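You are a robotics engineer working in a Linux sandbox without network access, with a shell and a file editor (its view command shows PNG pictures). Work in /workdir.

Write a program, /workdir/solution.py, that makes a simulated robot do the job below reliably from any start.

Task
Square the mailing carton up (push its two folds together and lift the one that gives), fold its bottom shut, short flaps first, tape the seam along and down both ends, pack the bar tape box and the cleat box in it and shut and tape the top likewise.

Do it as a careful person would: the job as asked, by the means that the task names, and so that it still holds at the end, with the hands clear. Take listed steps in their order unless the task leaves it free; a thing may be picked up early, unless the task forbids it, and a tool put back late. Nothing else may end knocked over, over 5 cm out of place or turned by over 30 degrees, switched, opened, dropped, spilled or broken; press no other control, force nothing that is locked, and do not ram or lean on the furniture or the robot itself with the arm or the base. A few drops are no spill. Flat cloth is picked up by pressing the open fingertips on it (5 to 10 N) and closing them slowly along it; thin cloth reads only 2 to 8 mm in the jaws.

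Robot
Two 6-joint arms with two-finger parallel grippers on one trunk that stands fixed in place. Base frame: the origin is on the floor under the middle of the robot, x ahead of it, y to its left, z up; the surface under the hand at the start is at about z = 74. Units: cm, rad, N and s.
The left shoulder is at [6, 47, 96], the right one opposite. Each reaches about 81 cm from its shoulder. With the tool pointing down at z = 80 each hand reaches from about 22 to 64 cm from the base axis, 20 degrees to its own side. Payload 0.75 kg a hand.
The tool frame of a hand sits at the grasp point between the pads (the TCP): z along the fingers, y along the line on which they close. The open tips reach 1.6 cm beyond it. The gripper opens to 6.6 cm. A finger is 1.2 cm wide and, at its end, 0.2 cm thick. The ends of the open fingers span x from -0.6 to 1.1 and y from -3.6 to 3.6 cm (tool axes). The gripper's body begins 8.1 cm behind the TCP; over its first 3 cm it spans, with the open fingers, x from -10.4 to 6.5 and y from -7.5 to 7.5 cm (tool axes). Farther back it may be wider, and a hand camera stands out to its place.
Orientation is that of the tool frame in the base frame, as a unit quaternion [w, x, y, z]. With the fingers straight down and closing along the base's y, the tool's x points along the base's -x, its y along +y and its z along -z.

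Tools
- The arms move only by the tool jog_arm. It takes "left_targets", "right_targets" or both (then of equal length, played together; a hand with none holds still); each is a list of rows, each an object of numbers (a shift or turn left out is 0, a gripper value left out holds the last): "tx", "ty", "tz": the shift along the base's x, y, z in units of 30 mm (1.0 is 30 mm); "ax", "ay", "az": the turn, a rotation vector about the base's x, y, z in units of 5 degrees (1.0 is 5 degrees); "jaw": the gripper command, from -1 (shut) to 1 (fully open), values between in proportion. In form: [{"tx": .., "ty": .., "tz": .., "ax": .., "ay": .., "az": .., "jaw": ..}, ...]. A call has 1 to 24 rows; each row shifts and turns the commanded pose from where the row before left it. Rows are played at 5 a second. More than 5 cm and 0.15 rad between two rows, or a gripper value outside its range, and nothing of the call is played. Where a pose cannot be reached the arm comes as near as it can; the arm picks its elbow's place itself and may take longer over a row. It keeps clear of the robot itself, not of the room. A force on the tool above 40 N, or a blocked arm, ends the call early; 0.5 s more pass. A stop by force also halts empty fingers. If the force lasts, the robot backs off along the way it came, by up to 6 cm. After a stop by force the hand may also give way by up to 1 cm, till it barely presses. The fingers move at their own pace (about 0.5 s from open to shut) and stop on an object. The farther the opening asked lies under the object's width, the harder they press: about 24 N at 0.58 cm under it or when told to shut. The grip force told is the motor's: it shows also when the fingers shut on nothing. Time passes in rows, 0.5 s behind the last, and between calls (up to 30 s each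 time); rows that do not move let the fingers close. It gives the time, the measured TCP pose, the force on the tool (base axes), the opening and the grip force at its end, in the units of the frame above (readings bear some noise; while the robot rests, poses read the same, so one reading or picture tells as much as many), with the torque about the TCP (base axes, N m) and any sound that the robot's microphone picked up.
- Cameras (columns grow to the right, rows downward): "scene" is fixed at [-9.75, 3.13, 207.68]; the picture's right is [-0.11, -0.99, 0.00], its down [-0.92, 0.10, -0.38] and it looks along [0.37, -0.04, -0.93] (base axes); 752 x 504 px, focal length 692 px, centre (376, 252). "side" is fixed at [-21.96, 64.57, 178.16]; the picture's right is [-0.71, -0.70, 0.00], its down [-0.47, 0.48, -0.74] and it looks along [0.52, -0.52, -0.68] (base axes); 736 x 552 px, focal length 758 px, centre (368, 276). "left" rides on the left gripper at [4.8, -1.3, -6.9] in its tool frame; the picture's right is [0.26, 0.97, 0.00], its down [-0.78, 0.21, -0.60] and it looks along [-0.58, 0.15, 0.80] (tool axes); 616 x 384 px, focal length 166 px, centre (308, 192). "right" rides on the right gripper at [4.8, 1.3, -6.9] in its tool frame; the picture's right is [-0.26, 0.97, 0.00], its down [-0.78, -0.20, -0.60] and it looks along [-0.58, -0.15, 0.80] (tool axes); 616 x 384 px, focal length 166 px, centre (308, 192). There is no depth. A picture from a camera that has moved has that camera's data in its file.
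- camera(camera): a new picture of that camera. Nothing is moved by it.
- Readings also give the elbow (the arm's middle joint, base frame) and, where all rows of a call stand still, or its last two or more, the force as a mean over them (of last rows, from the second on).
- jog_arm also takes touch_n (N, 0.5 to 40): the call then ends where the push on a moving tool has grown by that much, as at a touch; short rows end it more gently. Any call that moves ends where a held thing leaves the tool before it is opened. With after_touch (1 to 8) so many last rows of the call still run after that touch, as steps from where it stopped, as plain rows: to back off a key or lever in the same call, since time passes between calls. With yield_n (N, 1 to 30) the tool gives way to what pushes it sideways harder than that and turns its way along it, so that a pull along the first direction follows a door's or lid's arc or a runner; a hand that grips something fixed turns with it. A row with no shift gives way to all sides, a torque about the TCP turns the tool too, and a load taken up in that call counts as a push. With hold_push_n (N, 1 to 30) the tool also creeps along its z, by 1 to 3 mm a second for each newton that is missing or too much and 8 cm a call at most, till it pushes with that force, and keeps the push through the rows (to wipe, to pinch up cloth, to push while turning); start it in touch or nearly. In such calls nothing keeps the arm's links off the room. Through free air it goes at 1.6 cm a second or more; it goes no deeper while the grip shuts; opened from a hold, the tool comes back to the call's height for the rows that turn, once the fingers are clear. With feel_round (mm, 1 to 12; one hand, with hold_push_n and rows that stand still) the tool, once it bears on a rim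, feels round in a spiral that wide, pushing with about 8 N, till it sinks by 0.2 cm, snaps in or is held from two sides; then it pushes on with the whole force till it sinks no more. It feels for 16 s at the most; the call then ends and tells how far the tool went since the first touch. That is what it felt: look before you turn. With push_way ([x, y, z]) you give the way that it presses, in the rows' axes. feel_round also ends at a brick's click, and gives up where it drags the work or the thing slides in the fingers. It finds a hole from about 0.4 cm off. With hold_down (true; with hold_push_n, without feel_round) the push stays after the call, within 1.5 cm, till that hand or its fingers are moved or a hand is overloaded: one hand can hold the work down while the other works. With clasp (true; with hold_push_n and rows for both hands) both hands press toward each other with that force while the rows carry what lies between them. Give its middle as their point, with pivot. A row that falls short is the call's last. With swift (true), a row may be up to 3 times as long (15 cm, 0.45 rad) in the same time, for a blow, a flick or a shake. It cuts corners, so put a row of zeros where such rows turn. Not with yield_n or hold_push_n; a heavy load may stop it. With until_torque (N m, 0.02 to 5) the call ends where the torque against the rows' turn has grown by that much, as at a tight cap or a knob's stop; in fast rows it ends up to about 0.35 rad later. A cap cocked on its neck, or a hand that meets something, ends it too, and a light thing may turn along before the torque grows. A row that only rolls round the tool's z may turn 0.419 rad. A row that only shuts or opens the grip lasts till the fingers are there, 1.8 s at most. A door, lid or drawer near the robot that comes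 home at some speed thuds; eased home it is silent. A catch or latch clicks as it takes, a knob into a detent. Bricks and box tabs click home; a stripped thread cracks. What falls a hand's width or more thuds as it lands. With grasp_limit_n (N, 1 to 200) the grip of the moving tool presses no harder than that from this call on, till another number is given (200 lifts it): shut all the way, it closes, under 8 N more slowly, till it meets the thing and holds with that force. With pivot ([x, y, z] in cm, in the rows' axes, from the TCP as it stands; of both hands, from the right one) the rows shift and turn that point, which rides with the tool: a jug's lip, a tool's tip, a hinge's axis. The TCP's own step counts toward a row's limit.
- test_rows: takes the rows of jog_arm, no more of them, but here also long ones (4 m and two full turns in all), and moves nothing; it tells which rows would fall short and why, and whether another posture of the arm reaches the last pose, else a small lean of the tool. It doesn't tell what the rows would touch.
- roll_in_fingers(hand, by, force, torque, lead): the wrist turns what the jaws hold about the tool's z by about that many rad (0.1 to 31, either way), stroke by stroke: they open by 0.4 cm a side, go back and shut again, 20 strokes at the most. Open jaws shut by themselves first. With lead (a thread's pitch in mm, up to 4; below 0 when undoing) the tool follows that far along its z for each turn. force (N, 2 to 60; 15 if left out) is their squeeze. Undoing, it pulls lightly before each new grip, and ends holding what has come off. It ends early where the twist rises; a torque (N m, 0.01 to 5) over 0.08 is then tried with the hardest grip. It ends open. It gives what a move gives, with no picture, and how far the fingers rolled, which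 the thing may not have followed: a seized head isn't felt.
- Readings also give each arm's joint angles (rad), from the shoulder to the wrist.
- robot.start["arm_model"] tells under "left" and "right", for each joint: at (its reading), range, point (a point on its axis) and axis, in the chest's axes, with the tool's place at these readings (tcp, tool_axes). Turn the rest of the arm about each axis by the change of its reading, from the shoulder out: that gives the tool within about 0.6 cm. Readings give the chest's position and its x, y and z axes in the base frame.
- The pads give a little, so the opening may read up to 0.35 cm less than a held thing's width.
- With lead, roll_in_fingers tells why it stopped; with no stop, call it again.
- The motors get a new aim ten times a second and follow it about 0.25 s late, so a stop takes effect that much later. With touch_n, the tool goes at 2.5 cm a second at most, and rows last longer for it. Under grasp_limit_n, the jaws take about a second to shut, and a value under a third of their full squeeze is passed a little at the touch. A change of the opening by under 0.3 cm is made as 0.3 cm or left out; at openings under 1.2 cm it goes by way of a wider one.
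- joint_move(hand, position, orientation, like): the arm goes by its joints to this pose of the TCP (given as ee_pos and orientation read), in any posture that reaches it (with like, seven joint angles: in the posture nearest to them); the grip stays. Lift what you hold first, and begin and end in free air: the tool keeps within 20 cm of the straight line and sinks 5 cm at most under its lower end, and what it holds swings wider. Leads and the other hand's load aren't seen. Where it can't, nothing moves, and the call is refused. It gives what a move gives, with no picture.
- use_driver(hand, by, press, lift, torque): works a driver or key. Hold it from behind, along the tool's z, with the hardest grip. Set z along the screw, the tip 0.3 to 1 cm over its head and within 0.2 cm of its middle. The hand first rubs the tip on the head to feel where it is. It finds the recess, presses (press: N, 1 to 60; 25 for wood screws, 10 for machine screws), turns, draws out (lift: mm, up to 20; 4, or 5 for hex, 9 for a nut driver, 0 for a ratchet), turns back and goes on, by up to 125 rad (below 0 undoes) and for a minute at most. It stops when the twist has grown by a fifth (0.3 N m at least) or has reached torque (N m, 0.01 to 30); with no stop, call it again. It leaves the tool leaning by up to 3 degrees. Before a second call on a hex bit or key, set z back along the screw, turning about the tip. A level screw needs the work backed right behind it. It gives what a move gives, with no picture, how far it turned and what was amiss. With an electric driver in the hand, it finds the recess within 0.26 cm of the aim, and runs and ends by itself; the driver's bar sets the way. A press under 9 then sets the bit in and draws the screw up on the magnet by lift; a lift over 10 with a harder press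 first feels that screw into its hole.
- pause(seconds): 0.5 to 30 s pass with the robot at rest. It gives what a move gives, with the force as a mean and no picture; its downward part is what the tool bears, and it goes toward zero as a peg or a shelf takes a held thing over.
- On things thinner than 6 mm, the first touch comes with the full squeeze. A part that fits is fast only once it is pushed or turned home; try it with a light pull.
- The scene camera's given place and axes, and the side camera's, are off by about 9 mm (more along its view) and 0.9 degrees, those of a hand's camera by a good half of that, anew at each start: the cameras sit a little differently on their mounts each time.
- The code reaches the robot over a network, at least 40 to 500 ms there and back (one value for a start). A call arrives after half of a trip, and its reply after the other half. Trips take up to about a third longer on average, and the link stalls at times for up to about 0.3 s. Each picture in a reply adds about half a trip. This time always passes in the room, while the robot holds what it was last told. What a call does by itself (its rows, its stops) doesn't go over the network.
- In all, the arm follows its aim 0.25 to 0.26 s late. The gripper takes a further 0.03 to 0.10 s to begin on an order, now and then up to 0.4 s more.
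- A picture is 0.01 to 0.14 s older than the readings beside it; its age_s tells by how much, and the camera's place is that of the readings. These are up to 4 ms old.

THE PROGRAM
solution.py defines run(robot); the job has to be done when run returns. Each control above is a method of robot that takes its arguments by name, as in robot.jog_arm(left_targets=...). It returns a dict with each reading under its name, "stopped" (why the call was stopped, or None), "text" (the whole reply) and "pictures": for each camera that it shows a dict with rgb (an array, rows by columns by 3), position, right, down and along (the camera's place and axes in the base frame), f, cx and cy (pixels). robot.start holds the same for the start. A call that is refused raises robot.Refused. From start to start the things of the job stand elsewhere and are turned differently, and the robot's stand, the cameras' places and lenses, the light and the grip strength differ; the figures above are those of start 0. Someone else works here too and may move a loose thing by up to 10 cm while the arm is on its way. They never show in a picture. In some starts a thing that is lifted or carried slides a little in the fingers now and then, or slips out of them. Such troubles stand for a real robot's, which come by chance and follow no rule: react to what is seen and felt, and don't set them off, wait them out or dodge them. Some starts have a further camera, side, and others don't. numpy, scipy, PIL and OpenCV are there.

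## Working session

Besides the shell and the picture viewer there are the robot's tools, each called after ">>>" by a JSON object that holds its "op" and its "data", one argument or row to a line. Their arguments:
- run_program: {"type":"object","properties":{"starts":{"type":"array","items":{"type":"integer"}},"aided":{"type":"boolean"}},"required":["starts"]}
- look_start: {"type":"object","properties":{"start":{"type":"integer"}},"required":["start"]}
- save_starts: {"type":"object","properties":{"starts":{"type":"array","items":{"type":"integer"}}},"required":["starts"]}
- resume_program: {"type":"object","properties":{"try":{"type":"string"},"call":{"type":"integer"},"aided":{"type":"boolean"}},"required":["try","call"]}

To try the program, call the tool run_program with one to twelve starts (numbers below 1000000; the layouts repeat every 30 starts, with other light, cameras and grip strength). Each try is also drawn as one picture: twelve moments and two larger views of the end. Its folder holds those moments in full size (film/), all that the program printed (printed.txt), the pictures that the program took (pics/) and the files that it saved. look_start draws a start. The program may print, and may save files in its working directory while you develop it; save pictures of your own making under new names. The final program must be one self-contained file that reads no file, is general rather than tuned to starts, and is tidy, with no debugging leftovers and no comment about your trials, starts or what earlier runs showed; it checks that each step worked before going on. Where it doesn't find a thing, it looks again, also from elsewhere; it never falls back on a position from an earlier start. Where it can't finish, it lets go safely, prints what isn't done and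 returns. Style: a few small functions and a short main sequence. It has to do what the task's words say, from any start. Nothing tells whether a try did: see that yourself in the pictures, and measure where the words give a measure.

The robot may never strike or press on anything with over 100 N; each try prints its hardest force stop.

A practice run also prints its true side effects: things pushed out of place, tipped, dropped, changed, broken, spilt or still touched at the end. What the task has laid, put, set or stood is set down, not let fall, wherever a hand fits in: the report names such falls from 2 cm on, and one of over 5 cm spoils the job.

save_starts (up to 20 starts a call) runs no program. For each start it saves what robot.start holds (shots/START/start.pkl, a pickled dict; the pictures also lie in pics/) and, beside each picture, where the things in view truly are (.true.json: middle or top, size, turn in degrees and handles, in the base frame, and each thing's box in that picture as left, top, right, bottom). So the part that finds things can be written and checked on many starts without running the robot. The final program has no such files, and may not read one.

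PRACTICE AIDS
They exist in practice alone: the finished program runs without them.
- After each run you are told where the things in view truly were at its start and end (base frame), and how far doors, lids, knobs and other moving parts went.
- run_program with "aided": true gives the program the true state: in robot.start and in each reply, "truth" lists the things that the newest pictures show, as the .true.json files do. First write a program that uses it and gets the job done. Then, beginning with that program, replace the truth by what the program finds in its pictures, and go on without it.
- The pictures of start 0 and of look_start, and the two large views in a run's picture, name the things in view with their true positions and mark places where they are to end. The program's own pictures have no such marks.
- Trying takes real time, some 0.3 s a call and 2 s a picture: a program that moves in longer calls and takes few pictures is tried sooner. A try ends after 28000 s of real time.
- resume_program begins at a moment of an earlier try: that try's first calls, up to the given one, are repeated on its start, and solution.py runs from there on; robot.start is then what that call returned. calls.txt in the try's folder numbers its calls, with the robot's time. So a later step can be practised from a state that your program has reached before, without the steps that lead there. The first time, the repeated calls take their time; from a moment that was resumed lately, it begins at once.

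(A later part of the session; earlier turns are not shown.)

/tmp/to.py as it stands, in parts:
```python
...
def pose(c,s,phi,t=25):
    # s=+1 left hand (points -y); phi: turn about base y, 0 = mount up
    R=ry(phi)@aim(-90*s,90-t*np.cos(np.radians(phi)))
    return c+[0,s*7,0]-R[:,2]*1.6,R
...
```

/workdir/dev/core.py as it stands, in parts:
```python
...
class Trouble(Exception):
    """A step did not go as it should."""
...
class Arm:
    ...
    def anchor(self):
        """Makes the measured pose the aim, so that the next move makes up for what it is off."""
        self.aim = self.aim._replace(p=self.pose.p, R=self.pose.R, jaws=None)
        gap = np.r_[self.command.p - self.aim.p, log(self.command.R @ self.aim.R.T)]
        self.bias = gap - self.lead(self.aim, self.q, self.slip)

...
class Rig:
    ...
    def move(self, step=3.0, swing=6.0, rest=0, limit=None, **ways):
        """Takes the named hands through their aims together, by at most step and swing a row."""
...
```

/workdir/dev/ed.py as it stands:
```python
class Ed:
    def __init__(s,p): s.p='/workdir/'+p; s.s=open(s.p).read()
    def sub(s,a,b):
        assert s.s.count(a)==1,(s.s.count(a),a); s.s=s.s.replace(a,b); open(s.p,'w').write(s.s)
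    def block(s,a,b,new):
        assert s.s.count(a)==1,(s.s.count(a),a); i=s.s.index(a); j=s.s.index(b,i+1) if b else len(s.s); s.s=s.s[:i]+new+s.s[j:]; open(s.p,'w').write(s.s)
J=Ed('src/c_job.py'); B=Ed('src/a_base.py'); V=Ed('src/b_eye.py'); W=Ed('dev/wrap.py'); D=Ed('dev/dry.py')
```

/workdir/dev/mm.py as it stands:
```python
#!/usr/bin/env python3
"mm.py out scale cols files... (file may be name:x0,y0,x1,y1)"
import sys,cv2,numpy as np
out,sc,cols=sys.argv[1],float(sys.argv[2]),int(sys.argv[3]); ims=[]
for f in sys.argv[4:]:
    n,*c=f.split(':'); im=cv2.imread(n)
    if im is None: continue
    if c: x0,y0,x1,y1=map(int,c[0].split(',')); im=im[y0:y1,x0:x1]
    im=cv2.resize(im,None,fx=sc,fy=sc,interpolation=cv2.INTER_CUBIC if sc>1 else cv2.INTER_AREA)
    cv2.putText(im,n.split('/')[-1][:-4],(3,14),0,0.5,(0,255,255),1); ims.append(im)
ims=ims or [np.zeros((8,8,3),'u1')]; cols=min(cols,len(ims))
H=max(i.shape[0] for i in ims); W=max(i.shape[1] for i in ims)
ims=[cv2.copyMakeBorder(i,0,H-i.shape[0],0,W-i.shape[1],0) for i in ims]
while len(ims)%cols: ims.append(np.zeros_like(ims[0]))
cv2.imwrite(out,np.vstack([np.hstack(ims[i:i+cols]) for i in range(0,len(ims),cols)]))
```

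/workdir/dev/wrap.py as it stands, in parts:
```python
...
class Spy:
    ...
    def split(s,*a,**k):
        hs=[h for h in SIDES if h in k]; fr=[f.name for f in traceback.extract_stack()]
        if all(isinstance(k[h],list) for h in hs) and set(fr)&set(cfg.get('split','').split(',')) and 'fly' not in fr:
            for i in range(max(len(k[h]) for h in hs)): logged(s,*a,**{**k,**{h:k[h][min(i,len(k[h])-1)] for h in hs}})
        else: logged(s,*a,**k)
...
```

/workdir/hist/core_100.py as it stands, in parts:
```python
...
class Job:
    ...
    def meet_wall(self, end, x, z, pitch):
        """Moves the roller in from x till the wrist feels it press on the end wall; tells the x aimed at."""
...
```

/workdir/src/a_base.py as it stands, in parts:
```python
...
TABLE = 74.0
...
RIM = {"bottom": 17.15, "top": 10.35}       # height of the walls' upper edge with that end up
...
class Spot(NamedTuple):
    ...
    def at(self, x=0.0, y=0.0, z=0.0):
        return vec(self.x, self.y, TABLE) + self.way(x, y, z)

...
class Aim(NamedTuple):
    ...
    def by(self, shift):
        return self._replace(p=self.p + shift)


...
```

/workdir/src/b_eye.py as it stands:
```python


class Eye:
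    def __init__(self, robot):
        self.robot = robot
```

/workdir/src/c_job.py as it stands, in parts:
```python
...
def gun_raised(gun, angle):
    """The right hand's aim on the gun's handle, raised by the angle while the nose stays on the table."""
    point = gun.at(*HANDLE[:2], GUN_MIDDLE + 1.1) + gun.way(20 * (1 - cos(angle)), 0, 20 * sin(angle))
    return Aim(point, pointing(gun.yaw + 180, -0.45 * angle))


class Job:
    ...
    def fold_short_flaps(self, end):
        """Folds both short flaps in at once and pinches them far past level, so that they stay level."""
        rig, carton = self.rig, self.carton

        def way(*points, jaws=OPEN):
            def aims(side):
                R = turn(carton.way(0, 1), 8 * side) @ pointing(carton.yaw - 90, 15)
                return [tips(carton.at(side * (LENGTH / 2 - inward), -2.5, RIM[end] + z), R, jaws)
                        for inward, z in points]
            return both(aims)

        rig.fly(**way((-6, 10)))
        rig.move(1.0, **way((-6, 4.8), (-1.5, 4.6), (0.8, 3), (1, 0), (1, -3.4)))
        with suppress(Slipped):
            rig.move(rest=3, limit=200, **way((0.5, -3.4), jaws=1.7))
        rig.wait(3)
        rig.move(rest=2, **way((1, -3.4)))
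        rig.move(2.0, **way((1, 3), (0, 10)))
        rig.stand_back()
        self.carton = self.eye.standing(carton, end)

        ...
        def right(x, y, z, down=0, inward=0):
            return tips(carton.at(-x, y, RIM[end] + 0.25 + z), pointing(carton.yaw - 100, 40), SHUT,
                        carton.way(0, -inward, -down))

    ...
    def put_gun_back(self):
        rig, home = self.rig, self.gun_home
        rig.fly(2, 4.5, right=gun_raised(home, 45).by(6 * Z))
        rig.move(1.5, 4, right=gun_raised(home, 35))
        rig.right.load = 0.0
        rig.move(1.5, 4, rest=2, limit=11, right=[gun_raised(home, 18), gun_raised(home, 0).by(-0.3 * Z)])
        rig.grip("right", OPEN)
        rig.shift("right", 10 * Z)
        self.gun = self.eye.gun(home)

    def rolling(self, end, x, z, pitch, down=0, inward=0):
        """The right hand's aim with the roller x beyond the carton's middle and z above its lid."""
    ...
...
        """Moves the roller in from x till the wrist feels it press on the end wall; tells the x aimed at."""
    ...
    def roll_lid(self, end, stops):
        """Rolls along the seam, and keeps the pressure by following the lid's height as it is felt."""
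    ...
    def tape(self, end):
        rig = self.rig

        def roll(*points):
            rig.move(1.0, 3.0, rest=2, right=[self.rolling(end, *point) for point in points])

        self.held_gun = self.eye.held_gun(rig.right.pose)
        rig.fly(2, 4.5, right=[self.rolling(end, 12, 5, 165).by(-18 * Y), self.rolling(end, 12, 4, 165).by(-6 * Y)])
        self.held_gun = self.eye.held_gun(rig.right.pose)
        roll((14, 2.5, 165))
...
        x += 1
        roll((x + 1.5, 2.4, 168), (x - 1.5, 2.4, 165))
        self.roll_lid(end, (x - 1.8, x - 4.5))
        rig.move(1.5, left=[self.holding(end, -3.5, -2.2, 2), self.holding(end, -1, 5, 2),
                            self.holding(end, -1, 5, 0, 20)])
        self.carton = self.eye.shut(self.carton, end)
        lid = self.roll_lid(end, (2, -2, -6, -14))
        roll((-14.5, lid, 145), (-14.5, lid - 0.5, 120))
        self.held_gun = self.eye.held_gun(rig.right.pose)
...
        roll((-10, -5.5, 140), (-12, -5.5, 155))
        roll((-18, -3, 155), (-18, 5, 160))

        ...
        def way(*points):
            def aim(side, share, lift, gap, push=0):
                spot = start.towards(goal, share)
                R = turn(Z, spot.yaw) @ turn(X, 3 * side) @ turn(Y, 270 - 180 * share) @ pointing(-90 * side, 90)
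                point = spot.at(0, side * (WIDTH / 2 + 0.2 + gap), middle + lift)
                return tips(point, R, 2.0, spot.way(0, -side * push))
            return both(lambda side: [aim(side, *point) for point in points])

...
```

View /workdir/m.png

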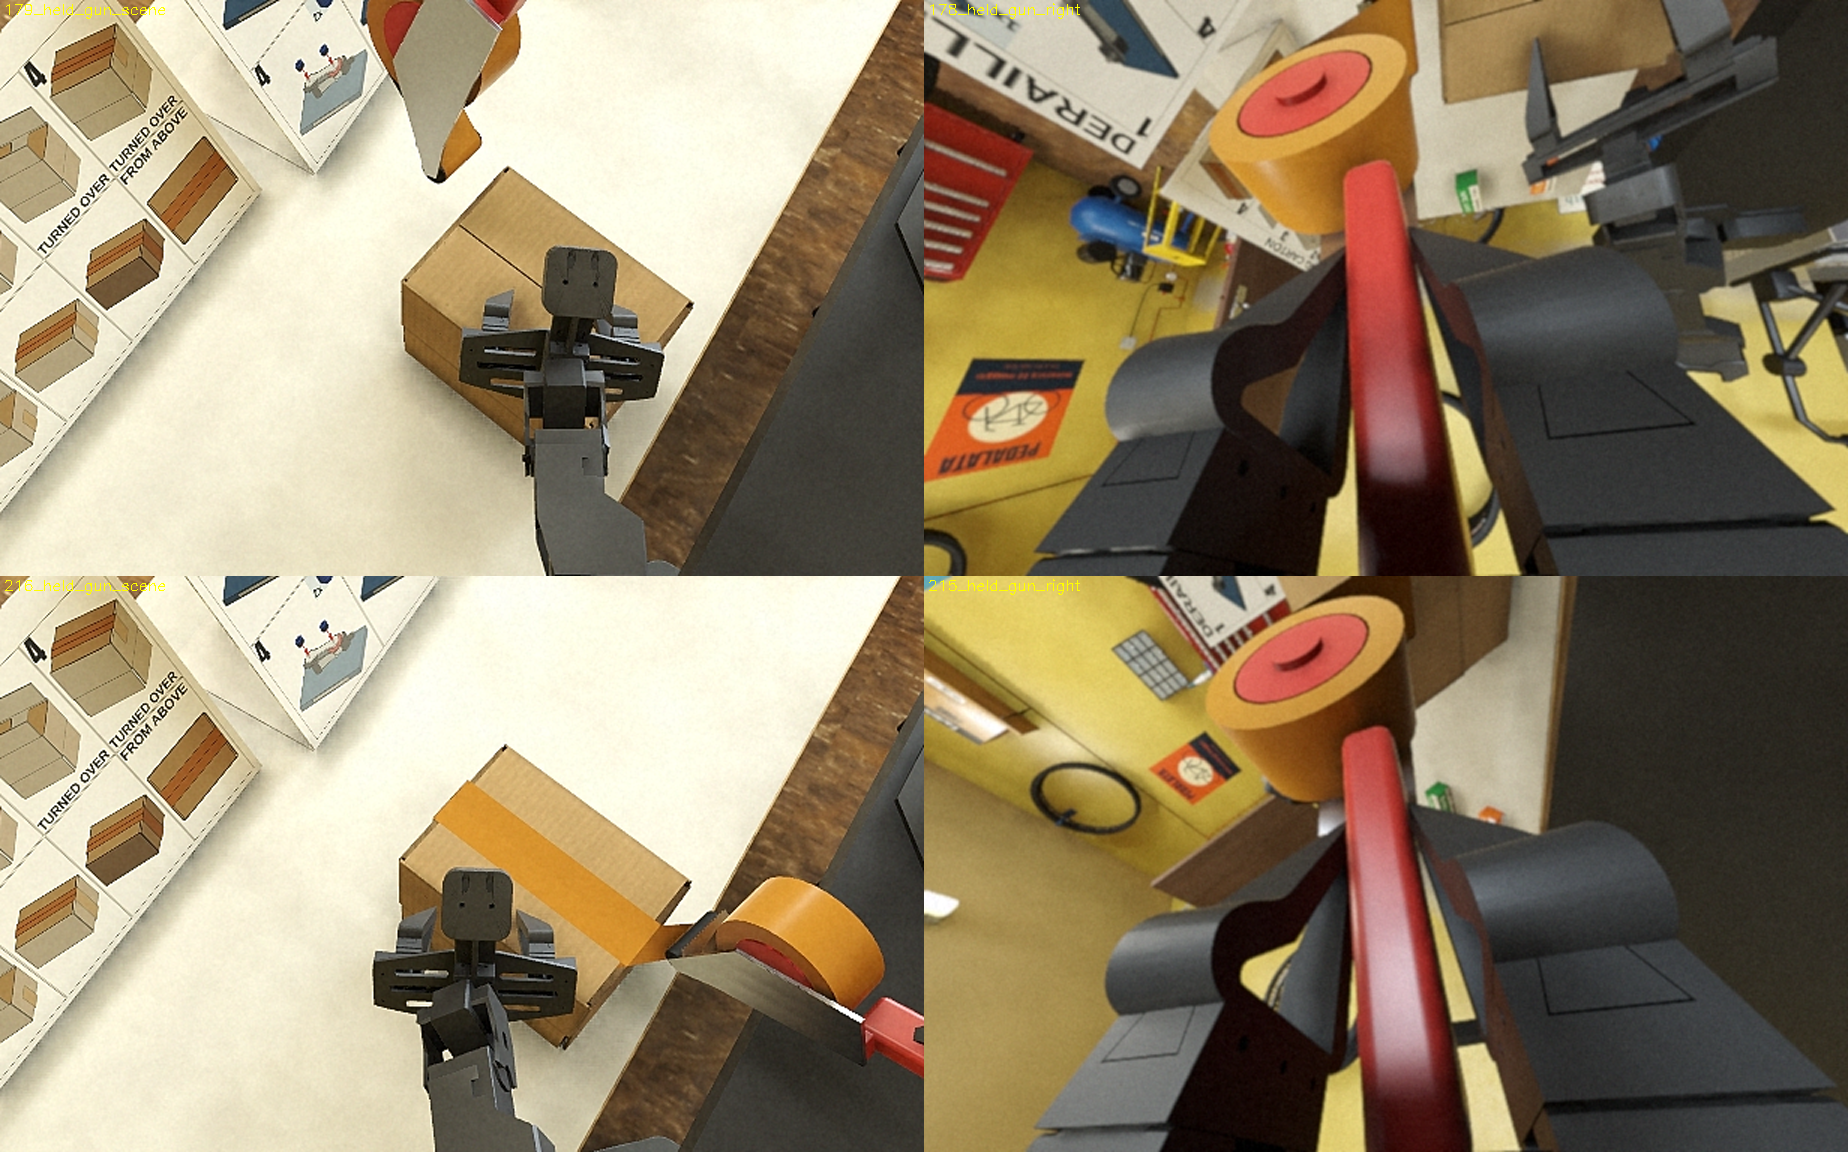

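```bash
cd /workdir && PYTHONPATH=dev python3 - <<'E'
from ed import *
J.block('''    def meet_wall(self''','''    def roll_lid(self''','''    def press_on_wall(self, end, x, z, pitch):
        """Moves the roller in from x till the wrist feels it press on the end wall; tells the x aimed at."""
        rig, inward = self.rig, -np.sign(x)
        rig.move(1.0, 3.0, right=self.rolling(end, x - inward, z, pitch))
        rig.right.anchor()
        rig.move(0.7, rest=2, right=self.rolling(end, x, z, pitch))
        free = rig.right.torque
        for x in x + inward * np.arange(1.5, 10, 0.6):
            rig.move(0.7, rest=1, right=self.rolling(end, x, z, pitch))
            lever = (rig.right.pose.p[2] - TABLE - RIM[end] - z) / 100
            if abs((rig.right.torque - free) @ self.carton.way(0, 1)) > 5 * lever:
                return x
        raise Trouble("the roller does not meet the end wall")

''')
J.block('''        x = self.meet_wall(end, 14, -5, 172)''','''        self.roll_lid(end, (x - 1.8''','''        x = self.press_on_wall(end, 14, -5, 175)
        roll((x - 0.3, -1, 175))
        x += 1
        roll((x + 1.5, 2.4, 168), (x - 1.5, 2.4, 165))
''')
J.block('''        roll((-14.5, -1, 120))''','''        roll((-18, -3, 155), (-18, 5, 160))''','''        x = self.press_on_wall(end, -14, -1, 120)
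        roll((x, -3.8, 120))
        roll((-10, -5.5, 140), (-12, -5.5, 155))
''')
E
dev/prep from=095_start9:tape1 to=over inspect=both watch=tape1 cam=right
```

```text
resume 095_start9 call 172
```

>>> {"op": "resume_program", "data": {
  "try": "095_start9",
  "call": 172,
  "aided": true
}}

```text
start 9: the program ran to its end; ended at 421 s after 76 calls; force stops 0; side effects: mail carton back bottom is still touched; picture: runs/101_start9/film.png
truly, at the start (base frame, cm): mailing carton middle [43.7, -9.6, 74.2], turned -48.0 degrees; bar tape box middle [52.0, 12.0, 76.5], turned -90.0 degrees; mailing carton inside top [40.4, -12.6, 81.3], turned -48.0 degrees; cleat box middle [41.8, 11.4, 75.5], turned -82.0 degrees; mailing carton left bottom flap middle [35.6, -13.0, 74.8], turned to 0.0 degrees (shut 90.0, open 0.0); mailing carton front bottom flap middle [37.3, -15.5, 74.2], turned to 0.0 degrees (shut 90.0, open 0.0); mailing carton left wall middle [41.7, -7.4, 74.8], turned to 2.0 degrees (shut 90.0, open 0.0); mailing carton back bottom flap middle [46.7, -25.8, 75.1], turned to 0.0 degrees (shut 90.0, open 0.0); mailing carton back wall middle [53.1, -20.0, 75.1], turned to 178.0 degrees (shut 90.0, open 0.0); mailing carton left top flap middle [47.8, -1.9, 74.8], turned to 0.0 degrees (shut 90.0, open 0.0); mailing carton front top flap middle [50.1, -3.8, 74.2], turned to 0.0 degrees (shut 90.0, open 0.0); mailing carton back top flap middle [59.5, -14.2, 75.1], turned to 0.0 degrees (shut 90.0, open 0.0); red tape gun middle [46.1, -50.5, 76.9], turned 11.0 degrees
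truly, at the end (base frame, cm): mailing carton middle [39.2, -23.0, 86.1], turned -9.0 degrees; bar tape box middle [52.0, 27.0, 76.5], turned -87.0 degrees; mailing carton inside top [40.3, -15.9, 90.6], turned -9.0 degrees; cleat box middle [35.3, 27.1, 75.5], turned -89.0 degrees; mailing carton back bottom flap middle [40.8, -12.3, 91.1], turned to 91.1 degrees (shut 90.0, open 0.0); mailing carton back wall middle [41.4, -8.8, 86.1], turned to 90.1 degrees (shut 90.0, open 0.0); mailing carton right bottom flap middle [46.9, -16.9, 90.1], turned to 101.0 degrees (shut 90.0, open 0.0); red tape gun middle [47.0, -52.1, 76.9], turned 2.0 degrees; mailing carton front bottom flap middle [39.7, -19.5, 91.1], turned to 91.1 degrees (shut 90.0, open 0.0); mailing carton left bottom flap middle [33.7, -14.9, 90.1], turned to 100.9 degrees (shut 90.0, open 0.0); mailing carton right wall middle [50.4, -17.4, 86.1], turned to 89.9 degrees (shut 90.0, open 0.0); mailing carton back top flap middle [41.3, -8.9, 77.5], turned to 1.8 degrees (shut 90.0, open 0.0); mailing carton left wall middle [30.2, -14.4, 86.1], turned to 89.9 degrees (shut 90.0, open 0.0); mailing carton right top flap middle [50.3, -17.4, 77.9], turned to 0.5 degrees (shut 90.0, open 0.0); mailing carton left top flap middle [30.2, -14.4, 77.9], turned to -1.0 degrees (shut 90.0, open 0.0); mailing carton front top flap middle [39.2, -22.9, 77.5], turned to 2.0 degrees (shut 90.0, open 0.0)
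truly, parts that move: mailing carton left bottom flap turns from 90 (shut) to 0 (open) degrees: 0 at the start, 0 to 102 on the way, 100.9 at the end; mailing carton front bottom flap turns from 90 (shut) to 0 (open) degrees: 0 at the start, 0 to 91.2 on the way, 91.1 at the end; mailing carton left wall turns from 90 (shut) to 0 (open) degrees: 2 at the start, 2 to 89.9 on the way, 89.9 at the end; mailing carton back bottom flap turns from 90 (shut) to 0 (open) degrees: 0 at the start, 0 to 91.2 on the way, 91.1 at the end; mailing carton back wall turns from 90 (shut) to 0 (open) degrees: 178 at the start, 90.1 to 178 on the way, 90.1 at the end; mailing carton left top flap turns from 90 (shut) to 0 (open) degrees: 0 at the start, -1 to 0 on the way, -1 at the end; mailing carton front top flap turns from 90 (shut) to 0 (open) degrees: 0 at the start, 0 to 4.6 on the way, 2 at the end; mailing carton back top flap turns from 90 (shut) to 0 (open) degrees: 0 at the start, 0 to 3.5 on the way, 1.8 at the end
```

```bash
cd /workdir && cat > dev/tl <<'E'
#!/usr/bin/env python3
"compact taping log"
import sys,glob,re
d=sys.argv[1] if len(sys.argv)>1 else sorted(glob.glob('/workdir/runs/*'))[-1]
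last=''
for l in open(d+'/log.txt'):
    if l.startswith('#'): last=re.sub(r'R \[.*?\] ','',l.strip()).split(' w')[0]
    elif 'roller [' in l and 'held' not in l: print(last,re.sub(r'\s+',' ',l.strip())[7:])
    elif any(k in l for k in('held','TROUBLE','STOP')): print(l.strip())
E
chmod +x dev/tl; dev/tl; d=$(ls -d runs/* | tail -1); python3 dev/mm.py m.png 1.0 2 $d/i_bottom_near.png $d/i_bottom_far.png
```

```text
held: roller [ 9.56  3.85 18.48] beta 27 play 0
held: roller [ 8.33  3.53 19.03] beta 24 play 1
#180 tape:675 d[ 0.1 -0.1 -0.1] F[-13.  -7. -13.] T[0.07 0.05 0.05] [14. -0.1 2.2] u 165 lean 3 beta 24 play 1 (40.2, -16.0, 171.0)
#182 press_on_wall:646 d[ 0.  -0.3 -0.2] F[-15.  -6. -11.] T[-0.09  0.07 -0.17] [14.9 0.2 -5.2] u 175 lean 4 beta 23 play 1 (40.2, -16.0, 171.0)
#184 press_on_wall:648 d[ 0.2  0.2 -0.6] F[18.  6.  2.] T[-0.04  0.32 -0.01] [14. 0.4 -5.6] u 175 lean 4 beta 23 play 1 (40.2, -16.0, 171.0)
#186 press_on_wall:651 d[ 0.3  0.1 -0.5] F[16.  6.  2.] T[-0.04  0.25 -0.05] [12.5 0.4 -5.5] u 175 lean 4 beta 23 play 1 (40.2, -16.0, 171.0)
#188 press_on_wall:651 d[ 0.3  0.2 -0.5] F[16.  7.  0.] T[-0.01  0.22  0.02] [12. 0.2 -5.5] u 175 lean 3 beta 24 play 1 (40.2, -16.0, 171.0)
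#190 press_on_wall:651 d[ 0.4 -0.1 -0.4] F[17.  6.  2.] T[-0.03  0.16  0.03] [11.7 0.1 -5.4] u 175 lean 3 beta 24 play 1 (40.2, -16.0, 171.0)
#192 press_on_wall:651 d[ 0.7 -0.4 -0.3] F[17.  6.  0.] T[-0.01 -0.22 -0.03] [11.7 -0.1 -5.3] u 174 lean 3 beta 23 play 1 (40.2, -16.0, 171.0)
#194 press_on_wall:651 d[ 1.  -0.6 -0.1] F[18.  5.  0.] T[-0.05 -0.39  0.04] [11.7 -0.2 -5.2] u 174 lean 3 beta 23 play 1 (40.2, -16.0, 171.0)
#196 press_on_wall:651 d[ 1.2 -0.7 -0. ] F[17.  6.  0.] T[-0.03 -0.58 -0.02] [11.5 -0.5 -5. ] u 173 lean 3 beta 24 play 0 (40.2, -16.0, 171.0)
#198 press_on_wall:651 d[ 1.3 -0.8  0. ] F[16.  4. -2.] T[ 0.03 -0.92  0.04] [11.7 -0.5 -5. ] u 171 lean 3 beta 23 play -1 (40.2, -16.0, 171.0)
#200 tape:677 d[ 1.2 -1.   0.2] F[ -8.  -8. -12.] T[ 0.01 -0.94  0.09] [11.7 -0.6 -0.9] u 170 lean 3 beta 23 play -2 (40.2, -16.0, 171.0)
#202 tape:679 d[ 0.2  0.2 -0.2] F[12.  6.  2.] T[-0.14  0.31  0.11] [8.7 0.4 2. ] u 164 lean 4 beta 23 play 1 (40.2, -16.0, 171.0)
#204 roll_lid:661 d[ 0.2 -0.2  0.2] F[ 6.  3. 10.] T[-0.15  0.    0.09] [8.3 0.4 1.1] u 163 lean 3 beta 23 play 2 (40.3, -15.7, 171.0)
#206 roll_lid:661 d[ 0.5 -0.3  0. ] F[ 8.  4. 10.] T[-0.01 -0.33  0.16] [6. 0.1 1.1] u 162 lean 2 beta 23 play 2 (40.3, -15.7, 171.0)
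#211 roll_lid:661 d[ 0.4 -0.2  0.2] F[ 6.  3. 11.] T[-0.09 -0.27  0.16] [2.4 0.6 1.1] u 162 lean 2 beta 23 play 2 (40.3, -15.7, 171.0)
#213 roll_lid:661 d[ 0.3 -0.1  0.1] F[6. 4. 8.] T[ 0.08 -0.25  0.18] [-1.9 0.6 1.1] u 163 lean 2 beta 23 play 2 (40.3, -15.7, 171.0)
#215 roll_lid:661 d[ 0.2 -0.1  0.1] F[6. 5. 7.] T[ 0.11 -0.24  0.16] [-6.1 0.5 1.1] u 163 lean 2 beta 23 play 2 (40.3, -15.7, 171.0)
#217 roll_lid:661 d[-0.2  0.1 -1.1] F[ 4.  8. -0.] T[0.12 0.15 0.14] [-15.6 -0.5 -0.3] u 165 lean -1 beta 25 play 3 (40.3, -15.8, 171.0)
#219 tape:685 d[0.1 0.  0.8] F[ 1.  2. -0.] T[-0.08  0.54  0.1 ] [-13.7 -1.8 -0.7] u 120 lean -2 beta 28 play 3 (40.3, -15.8, 171.0)
held: roller [10.86  5.17 19.  ] beta 28 play 3
#223 press_on_wall:646 d[ 0.  -0.1  0.7] F[ 2. -1. -3.] T[-0.11  0.51  0.02] [-14.3 0.1 0.4] u 118 lean 2 beta 28 play 3 (40.3, -15.8, 171.0)
#225 press_on_wall:648 d[0.1 0.1 0.2] F[-5.  7. -4.] T[-0.02  0.18 -0.02] [-13.8 0.4 -0.7] u 120 lean 2 beta 28 play 3 (40.3, -15.8, 171.0)
#227 press_on_wall:651 d[0.1 0.1 0.2] F[-4.  8. -4.] T[ 0.01  0.43 -0.15] [-12.4 0.3 -0.8] u 120 lean 2 beta 28 play 3 (40.3, -15.8, 171.0)
#229 press_on_wall:651 d[0.1 0.2 0.2] F[-4.  7. -4.] T[-0.01  0.48 -0.2 ] [-11.8 0.5 -0.8] u 120 lean 2 beta 28 play 3 (40.3, -15.8, 171.0)
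#231 press_on_wall:651 d[-0.   0.2  0.1] F[-6.  6. -5.] T[ 0.03  0.6  -0.23] [-11.5 0.4 -1. ] u 121 lean 2 beta 28 play 3 (40.3, -15.8, 171.0)
#233 press_on_wall:651 d[-0.4  0.3  0.2] F[-5.  6. -4.] T[ 0.05  0.78 -0.22] [-11.6 0.7 -1.4] u 122 lean 2 beta 28 play 4 (40.3, -15.8, 171.0)
#235 press_on_wall:651 d[-0.6  0.3  0.1] F[-7.  7. -5.] T[ 0.06  0.92 -0.24] [-11.6 0.8 -1.9] u 123 lean 3 beta 28 play 6 (40.3, -15.8, 171.0)
#237 tape:688 d[-0.5  0.3 -0. ] F[-5.  1. -1.] T[-0.1   0.86 -0.24] [-11.6 0.4 -4.9] u 124 lean 2 beta 29 play 6 (40.3, -15.8, 171.0)
#239 tape:689 d[ 0.  -0.1 -0.3] F[-1.  1. -7.] T[-0.15  0.26 -0.12] [-13.6 1.7 -5.3] u 159 lean 6 beta 25 play 7 (40.3, -15.8, 171.0)
#241 tape:690 d[ 0.1  0.1 -0.3] F[ -3.  -7. -12.] T[ 0.17  0.18 -0.09] [-19. 1.1 4.9] u 162 lean 3 beta 27 play 5 (40.3, -15.8, 171.0)
STOP stopped in row 4 (right hand): the held thing left the tool; the commanded pose is now the measured one
TROUBLE back1 stopped in row 4 (right hand): the held thing left the tool; the commanded pose is now the measured one [('<lambda>', 750), ('finish_tape', 693), ('put_gun_back', 628), ('split', 114), ('logged', 96), ('move', 251), ('play', 267)][ WARN:0@0.012] global loadsave.cpp:275 findDecoder imread_('runs/101_start9/i_bottom_near.png'): can't open/read file: check file path/integrity
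[ WARN:0@0.012] global loadsave.cpp:275 findDecoder imread_('runs/101_start9/i_bottom_far.png'): can't open/read file: check file path/integrity
```

View /workdir/m.png

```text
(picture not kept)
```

```bash
cd /workdir && PYTHONPATH=dev python3 - <<'E'
from ed import *
J.sub('''        rig.move(1.0, 3.0, right=self.rolling(end, x - inward, z, pitch))
        rig.right.anchor()
        rig.move(0.7, rest=2, right=self.rolling(end, x, z, pitch))
        free = rig.right.torque
        for x in x + inward * np.arange(1.5, 10, 0.6):''','''        rig.move(1.0, 3.0, right=self.rolling(end, x - 2.5 * inward, z, pitch))
        rig.right.anchor()
        rig.move(0.7, rest=2, right=self.rolling(end, x, z, pitch))
        free = rig.right.torque
        for x in x + inward * np.arange(2, 10, 0.6):''')
J.sub("> 5 * lever","> 5.2 * lever")
J.sub('''        rig.move(1.5, 4, rest=2, limit=11, right=[gun_raised(home, 18), gun_raised(home, 0).by(-0.3 * Z)])
''','''        with suppress(Slipped):
            rig.move(1.5, 4, rest=2, right=[gun_raised(home, 18), gun_raised(home, 0).by(-0.3 * Z)])
''')
J.sub("roll((x, -3.8, 120))","roll((x, -3.4, 120))")
J.sub("self.press_on_wall(end, -14, -1, 120)","self.press_on_wall(end, -13.5, -1, 120)")
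J.sub("self.press_on_wall(end, 14, -5, 175)","self.press_on_wall(end, 13.5, -4.6, 175)")
J.sub("roll((14, 2.5, 165))","roll((15, 2.5, 165))")
E
dev/prep from=095_start9:tape1 to=over inspect=both watch=tape1 cam=right
```

```text
resume 095_start9 call 172
```

>>> {"op": "resume_program", "data": {
  "try": "095_start9",
  "call": 172,
  "aided": true
}}

```text
start 9: the program ran to its end; ended at 459 s after 90 calls; force stops 0; side effects: none; picture: runs/102_start9/film.png
truly, at the start (base frame, cm): mailing carton middle [43.7, -9.6, 74.2], turned -48.0 degrees; bar tape box middle [52.0, 12.0, 76.5], turned -90.0 degrees; mailing carton inside top [40.4, -12.6, 81.3], turned -48.0 degrees; cleat box middle [41.8, 11.4, 75.5], turned -82.0 degrees; mailing carton left bottom flap middle [35.6, -13.0, 74.8], turned to 0.0 degrees (shut 90.0, open 0.0); mailing carton front bottom flap middle [37.3, -15.5, 74.2], turned to 0.0 degrees (shut 90.0, open 0.0); mailing carton left wall middle [41.7, -7.4, 74.8], turned to 2.0 degrees (shut 90.0, open 0.0); mailing carton back bottom flap middle [46.7, -25.8, 75.1], turned to 0.0 degrees (shut 90.0, open 0.0); mailing carton back wall middle [53.1, -20.0, 75.1], turned to 178.0 degrees (shut 90.0, open 0.0); mailing carton left top flap middle [47.8, -1.9, 74.8], turned to 0.0 degrees (shut 90.0, open 0.0); mailing carton front top flap middle [50.1, -3.8, 74.2], turned to 0.0 degrees (shut 90.0, open 0.0); mailing carton back top flap middle [59.5, -14.2, 75.1], turned to 0.0 degrees (shut 90.0, open 0.0); red tape gun middle [46.1, -50.5, 76.9], turned 11.0 degrees
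truly, at the end (base frame, cm): mailing carton middle [39.2, -23.0, 86.1], turned -9.0 degrees; bar tape box middle [52.0, 27.0, 76.5], turned -87.0 degrees; mailing carton inside top [40.3, -15.9, 90.6], turned -9.0 degrees; cleat box middle [35.3, 27.1, 75.5], turned -89.0 degrees; mailing carton front bottom flap middle [39.7, -19.4, 91.2], turned to 90.7 degrees (shut 90.0, open 0.0); mailing carton left bottom flap middle [33.7, -14.9, 90.5], turned to 95.7 degrees (shut 90.0, open 0.0); mailing carton left wall middle [30.2, -14.3, 86.1], turned to 89.8 degrees (shut 90.0, open 0.0); mailing carton right bottom flap middle [46.8, -16.8, 90.5], turned to 95.9 degrees (shut 90.0, open 0.0); mailing carton back bottom flap middle [40.8, -12.3, 91.2], turned to 90.7 degrees (shut 90.0, open 0.0); mailing carton front top flap middle [39.2, -22.8, 77.5], turned to 2.0 degrees (shut 90.0, open 0.0); mailing carton right wall middle [50.4, -17.4, 86.1], turned to 89.8 degrees (shut 90.0, open 0.0); red tape gun middle [47.8, -53.8, 76.9], turned 25.0 degrees; mailing carton left top flap middle [30.2, -14.3, 77.9], turned to -1.0 degrees (shut 90.0, open 0.0); mailing carton back wall middle [41.4, -8.8, 86.1], turned to 90.2 degrees (shut 90.0, open 0.0); mailing carton right top flap middle [50.3, -17.4, 77.9], turned to 0.5 degrees (shut 90.0, open 0.0); mailing carton back top flap middle [41.3, -8.9, 77.5], turned to 2.0 degrees (shut 90.0, open 0.0)
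truly, parts that move: mailing carton left bottom flap turns from 90 (shut) to 0 (open) degrees: 0 at the start, 0 to 96.3 on the way, 95.7 at the end; mailing carton front bottom flap turns from 90 (shut) to 0 (open) degrees: 0 at the start, 0 to 90.8 on the way, 90.7 at the end; mailing carton left wall turns from 90 (shut) to 0 (open) degrees: 2 at the start, 2 to 89.9 on the way, 89.8 at the end; mailing carton back bottom flap turns from 90 (shut) to 0 (open) degrees: 0 at the start, 0 to 90.8 on the way, 90.7 at the end; mailing carton back wall turns from 90 (shut) to 0 (open) degrees: 178 at the start, 90.1 to 178 on the way, 90.2 at the end; mailing carton left top flap turns from 90 (shut) to 0 (open) degrees: 0 at the start, -1 to 0 on the way, -1 at the end; mailing carton front top flap turns from 90 (shut) to 0 (open) degrees: 0 at the start, 0 to 4.6 on the way, 2 at the end; mailing carton back top flap turns from 90 (shut) to 0 (open) degrees: 0 at the start, 0 to 3.9 on the way, 2 at the end
```

```bash
cd /workdir && dev/tl | grep -v roll_lid; d=$(ls -d runs/* | tail -1); grep back1 -A5 $d/log.txt | cut -c1-150; grep put_gun $d/moves.txt; python3 dev/mm.py m.png 1.0 2 $d/i_bottom_near.png $d/i_bottom_far.png
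```

```text
held: roller [ 9.56  3.85 18.48] beta 27 play 0
held: roller [ 6.3   3.28 19.48] beta 19 play 0
#180 tape:676 d[ 0.2 -0.1 -0.2] F[-14.  -8. -14.] T[0.06 0.05 0.07] [14.8 -0.2 2.1] u 166 lean 3 beta 19 play 2 (40.2, -16.0, 171.0)
#182 press_on_wall:647 d[ 0.  -0.3 -0.2] F[-17.  -7. -12.] T[-0.1  -0.01 -0.04] [15.4 -0. -4.9] u 176 lean 4 beta 18 play 2 (40.2, -16.0, 171.0)
#184 press_on_wall:649 d[ 0.2  0.1 -0.5] F[20.  7.  3.] T[-0.06  0.31 -0.04] [12.8 0.1 -5.2] u 177 lean 3 beta 19 play 2 (40.2, -16.0, 171.0)
#186 press_on_wall:652 d[ 0.6 -0.1 -0.3] F[19.  6.  0.] T[-0.04 -0.1   0.03] [11.6 -0.1 -4.9] u 176 lean 3 beta 19 play 2 (40.2, -16.0, 171.0)
#188 press_on_wall:652 d[ 0.9 -0.4 -0.2] F[19.  8.  1.] T[-0.03 -0.33 -0.01] [11.5 -0.3 -4.9] u 176 lean 3 beta 19 play 2 (40.2, -16.0, 171.0)
#190 press_on_wall:652 d[ 1.  -0.6 -0.1] F[20.  6.  1.] T[-0.07 -0.51  0.02] [11.6 -0.5 -4.8] u 174 lean 3 beta 19 play 0 (40.2, -16.0, 171.0)
#192 press_on_wall:652 d[ 1.2 -0.7 -0. ] F[20.  7. -0.] T[-0.05 -0.64  0.05] [11.6 -0.7 -4.9] u 173 lean 2 beta 19 play -0 (40.2, -16.0, 171.0)
#194 press_on_wall:652 d[ 1.3 -0.9  0.1] F[20.  6.  2.] T[-0.11 -0.71  0.14] [11.6 -0.8 -4.7] u 171 lean 3 beta 19 play -2 (40.2, -16.0, 171.0)
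#196 press_on_wall:652 d[ 1.4 -1.   0.1] F[18.  4.  1.] T[-0.13 -0.78  0.15] [11.6 -1. -4.7] u 170 lean 2 beta 19 play -3 (40.2, -16.0, 171.0)
#198 press_on_wall:652 d[ 1.5 -1.1  0.2] F[20.  5.  0.] T[-0.11 -1.03  0.21] [11.6 -1.1 -4.6] u 169 lean 2 beta 19 play -4 (40.2, -16.0, 171.0)
#200 tape:678 d[ 1.7 -1.4  0.5] F[ -5.  -8. -13.] T[-0.09 -1.62  0.09] [11.7 -1.2 -0.9] u 168 lean 3 beta 19 play -4 (40.2, -16.0, 171.0)
#202 tape:680 d[0.2 0.2 0. ] F[11.  7.  3.] T[-0.1   0.33  0.07] [ 7.1 -0. 2. ] u 166 lean 2 beta 19 play 1 (40.2, -16.0, 171.0)
#219 tape:686 d[0.  0.1 0.9] F[ 1.  2. -0.] T[-0.07  0.54  0.11] [-14.2 -2.4 -0.8] u 121 lean -3 beta 25 play 3 (40.3, -15.7, 171.0)
held: roller [ 9.29  5.33 19.4 ] beta 25 play 4
#223 press_on_wall:647 d[0.1 0.  0.9] F[ 1.  0. -2.] T[-0.12  0.49  0.01] [-15.3 0.2 0.8] u 117 lean 2 beta 25 play 3 (40.3, -15.7, 171.0)
#225 press_on_wall:649 d[0.  0.1 0.1] F[-4.  8. -4.] T[-0.13  0.38 -0.13] [-13.3 0.1 -0.7] u 119 lean 1 beta 25 play 3 (40.3, -15.7, 171.0)
#227 press_on_wall:652 d[-0.   0.1  0. ] F[-4.  7. -4.] T[ 0.04  0.48 -0.25] [-11.6 0.2 -1. ] u 120 lean 1 beta 25 play 3 (40.3, -15.8, 171.0)
#229 press_on_wall:652 d[-0.3  0.2 -0. ] F[-7.  7. -4.] T[ 0.05  0.69 -0.22] [-11.6 0.4 -1.4] u 121 lean 2 beta 25 play 4 (40.3, -15.8, 171.0)
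#231 press_on_wall:652 d[-0.6  0.3 -0. ] F[-8.  7. -4.] T[ 0.09  0.93 -0.23] [-11.6 0.8 -1.8] u 123 lean 3 beta 24 play 5 (40.3, -15.8, 171.0)
#233 press_on_wall:652 d[-0.6  0.3 -0. ] F[-7.  7. -3.] T[ 0.05  1.02 -0.3 ] [-11.6 0.8 -2.5] u 125 lean 3 beta 25 play 8 (40.3, -15.8, 171.0)
#235 press_on_wall:652 d[-0.9  0.4 -0.2] F[-8.  7. -5.] T[ 0.03  1.16 -0.29] [-11.6 0.9 -3. ] u 127 lean 3 beta 24 play 9 (40.3, -15.8, 171.0)
#237 tape:689 d[-0.9  0.3 -0.2] F[-7.  2. -0.] T[-0.09  1.27 -0.25] [-11.6 0.7 -5.4] u 127 lean 3 beta 25 play 9 (40.3, -15.8, 171.0)
#239 tape:690 d[-0.  -0.3 -0.5] F[-2. -1. -9.] T[-0.15  0.23 -0.14] [-14. 1.5 -5.8] u 161 lean 5 beta 22 play 9 (40.3, -15.8, 171.0)
#241 tape:691 d[ 0.2  0.  -0.5] F[ -3.  -7. -12.] T[ 0.14  0.17 -0.09] [-19. 1.6 4.9] u 163 lean 5 beta 23 play 6 (40.3, -15.8, 171.0)
STOP stopped in row 8 (right hand): the held thing left the tool; the commanded pose is now the measured one
== back1 242 t 402.5 real 180
STOP stopped in row 8 (right hand): the held thing left the tool; the commanded pose is now the measured one
  see 250 gun (47.8, -53.8, 25.0) 
  see 253 shut (40.3, -15.9, 171.0) box [39.2, -23.0, 86.1] yaw -9 tilt 90 wall 89.8  z:12.1,12.1,12.1 b:96,96,91,91 t:-1,0,2,2
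end 262 real 249
#245 put_gun_back:625 R [ 46.3 -52.   97.6] d[-0.5  0.1 -0.5] F[-9.  2. -6.] T[-0.25  0.34  0.11] w2.16
#246 put_gun_back:626 R [ 44.7 -52.3  89.8] d[0.1 0.2 0.3] F[ 1.  1. -0.] T[-0.16  0.46 -0.04] w2.16
#247 put_gun_back:629 R [ 41.3 -53.2  79.6] d[0. 0. 0.] F[1. 0. 0.] T[0.07 0.09 0.05] w0.0
#248 put_gun_back:630 R [ 41.3 -53.1  79.7] d[0.  0.1 0.1] F[ 1. -1.  1.] T[0.01 0.09 0.02] w6.55
#249 put_gun_back:631 R [ 41.1 -53.1  89.3] d[-0.2  0.  -0.3] F[-1. -1. -4.] T[ 0.01 -0.07  0.1 ] w6.55
```

View /workdir/m.png

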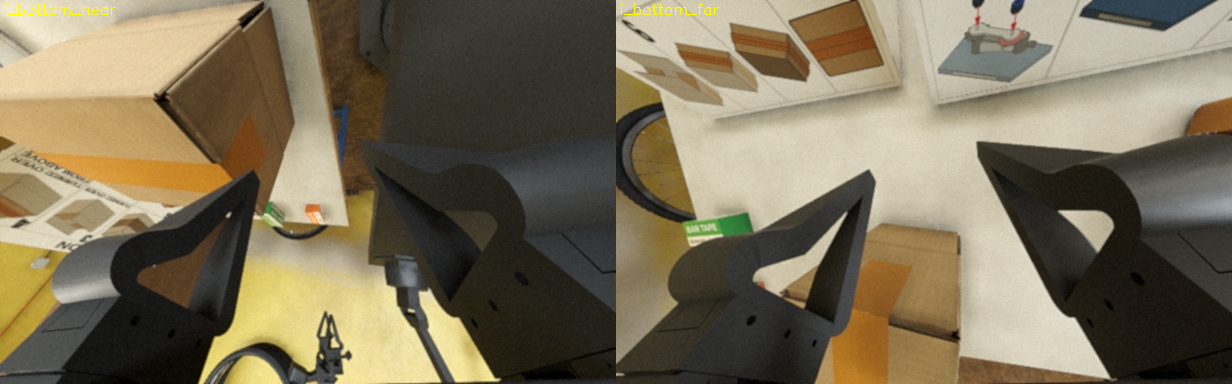

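```bash
cd /workdir && d=runs/102_start9; ls $d/w*.png | xargs -n1 basename | tr '\n' ' '; python3 dev/mm.py m.png 2.0 3 $d/178_held_gun_right.png:150,0,480,200 $d/w181.png:150,0,480,200 $d/w183.png:150,0,480,200 $d/w207.png:150,0,480,200 $d/w214.png:150,0,480,200 $d/w218.png:150,0,480,200 $d/w220.png:150,0,480,200 $d/w224.png:150,0,480,200 $d/w242.png:150,0,480,200
```

```text
w181.png w183.png w185.png w187.png w189.png w191.png w193.png w195.png w197.png w199.png w201.png w203.png w205.png w207.png w209.png w212.png w214.png w216.png w218.png w220.png w224.png w226.png w228.png w230.png w232.png w234.png w236.png w238.png w240.png w242.png 
```

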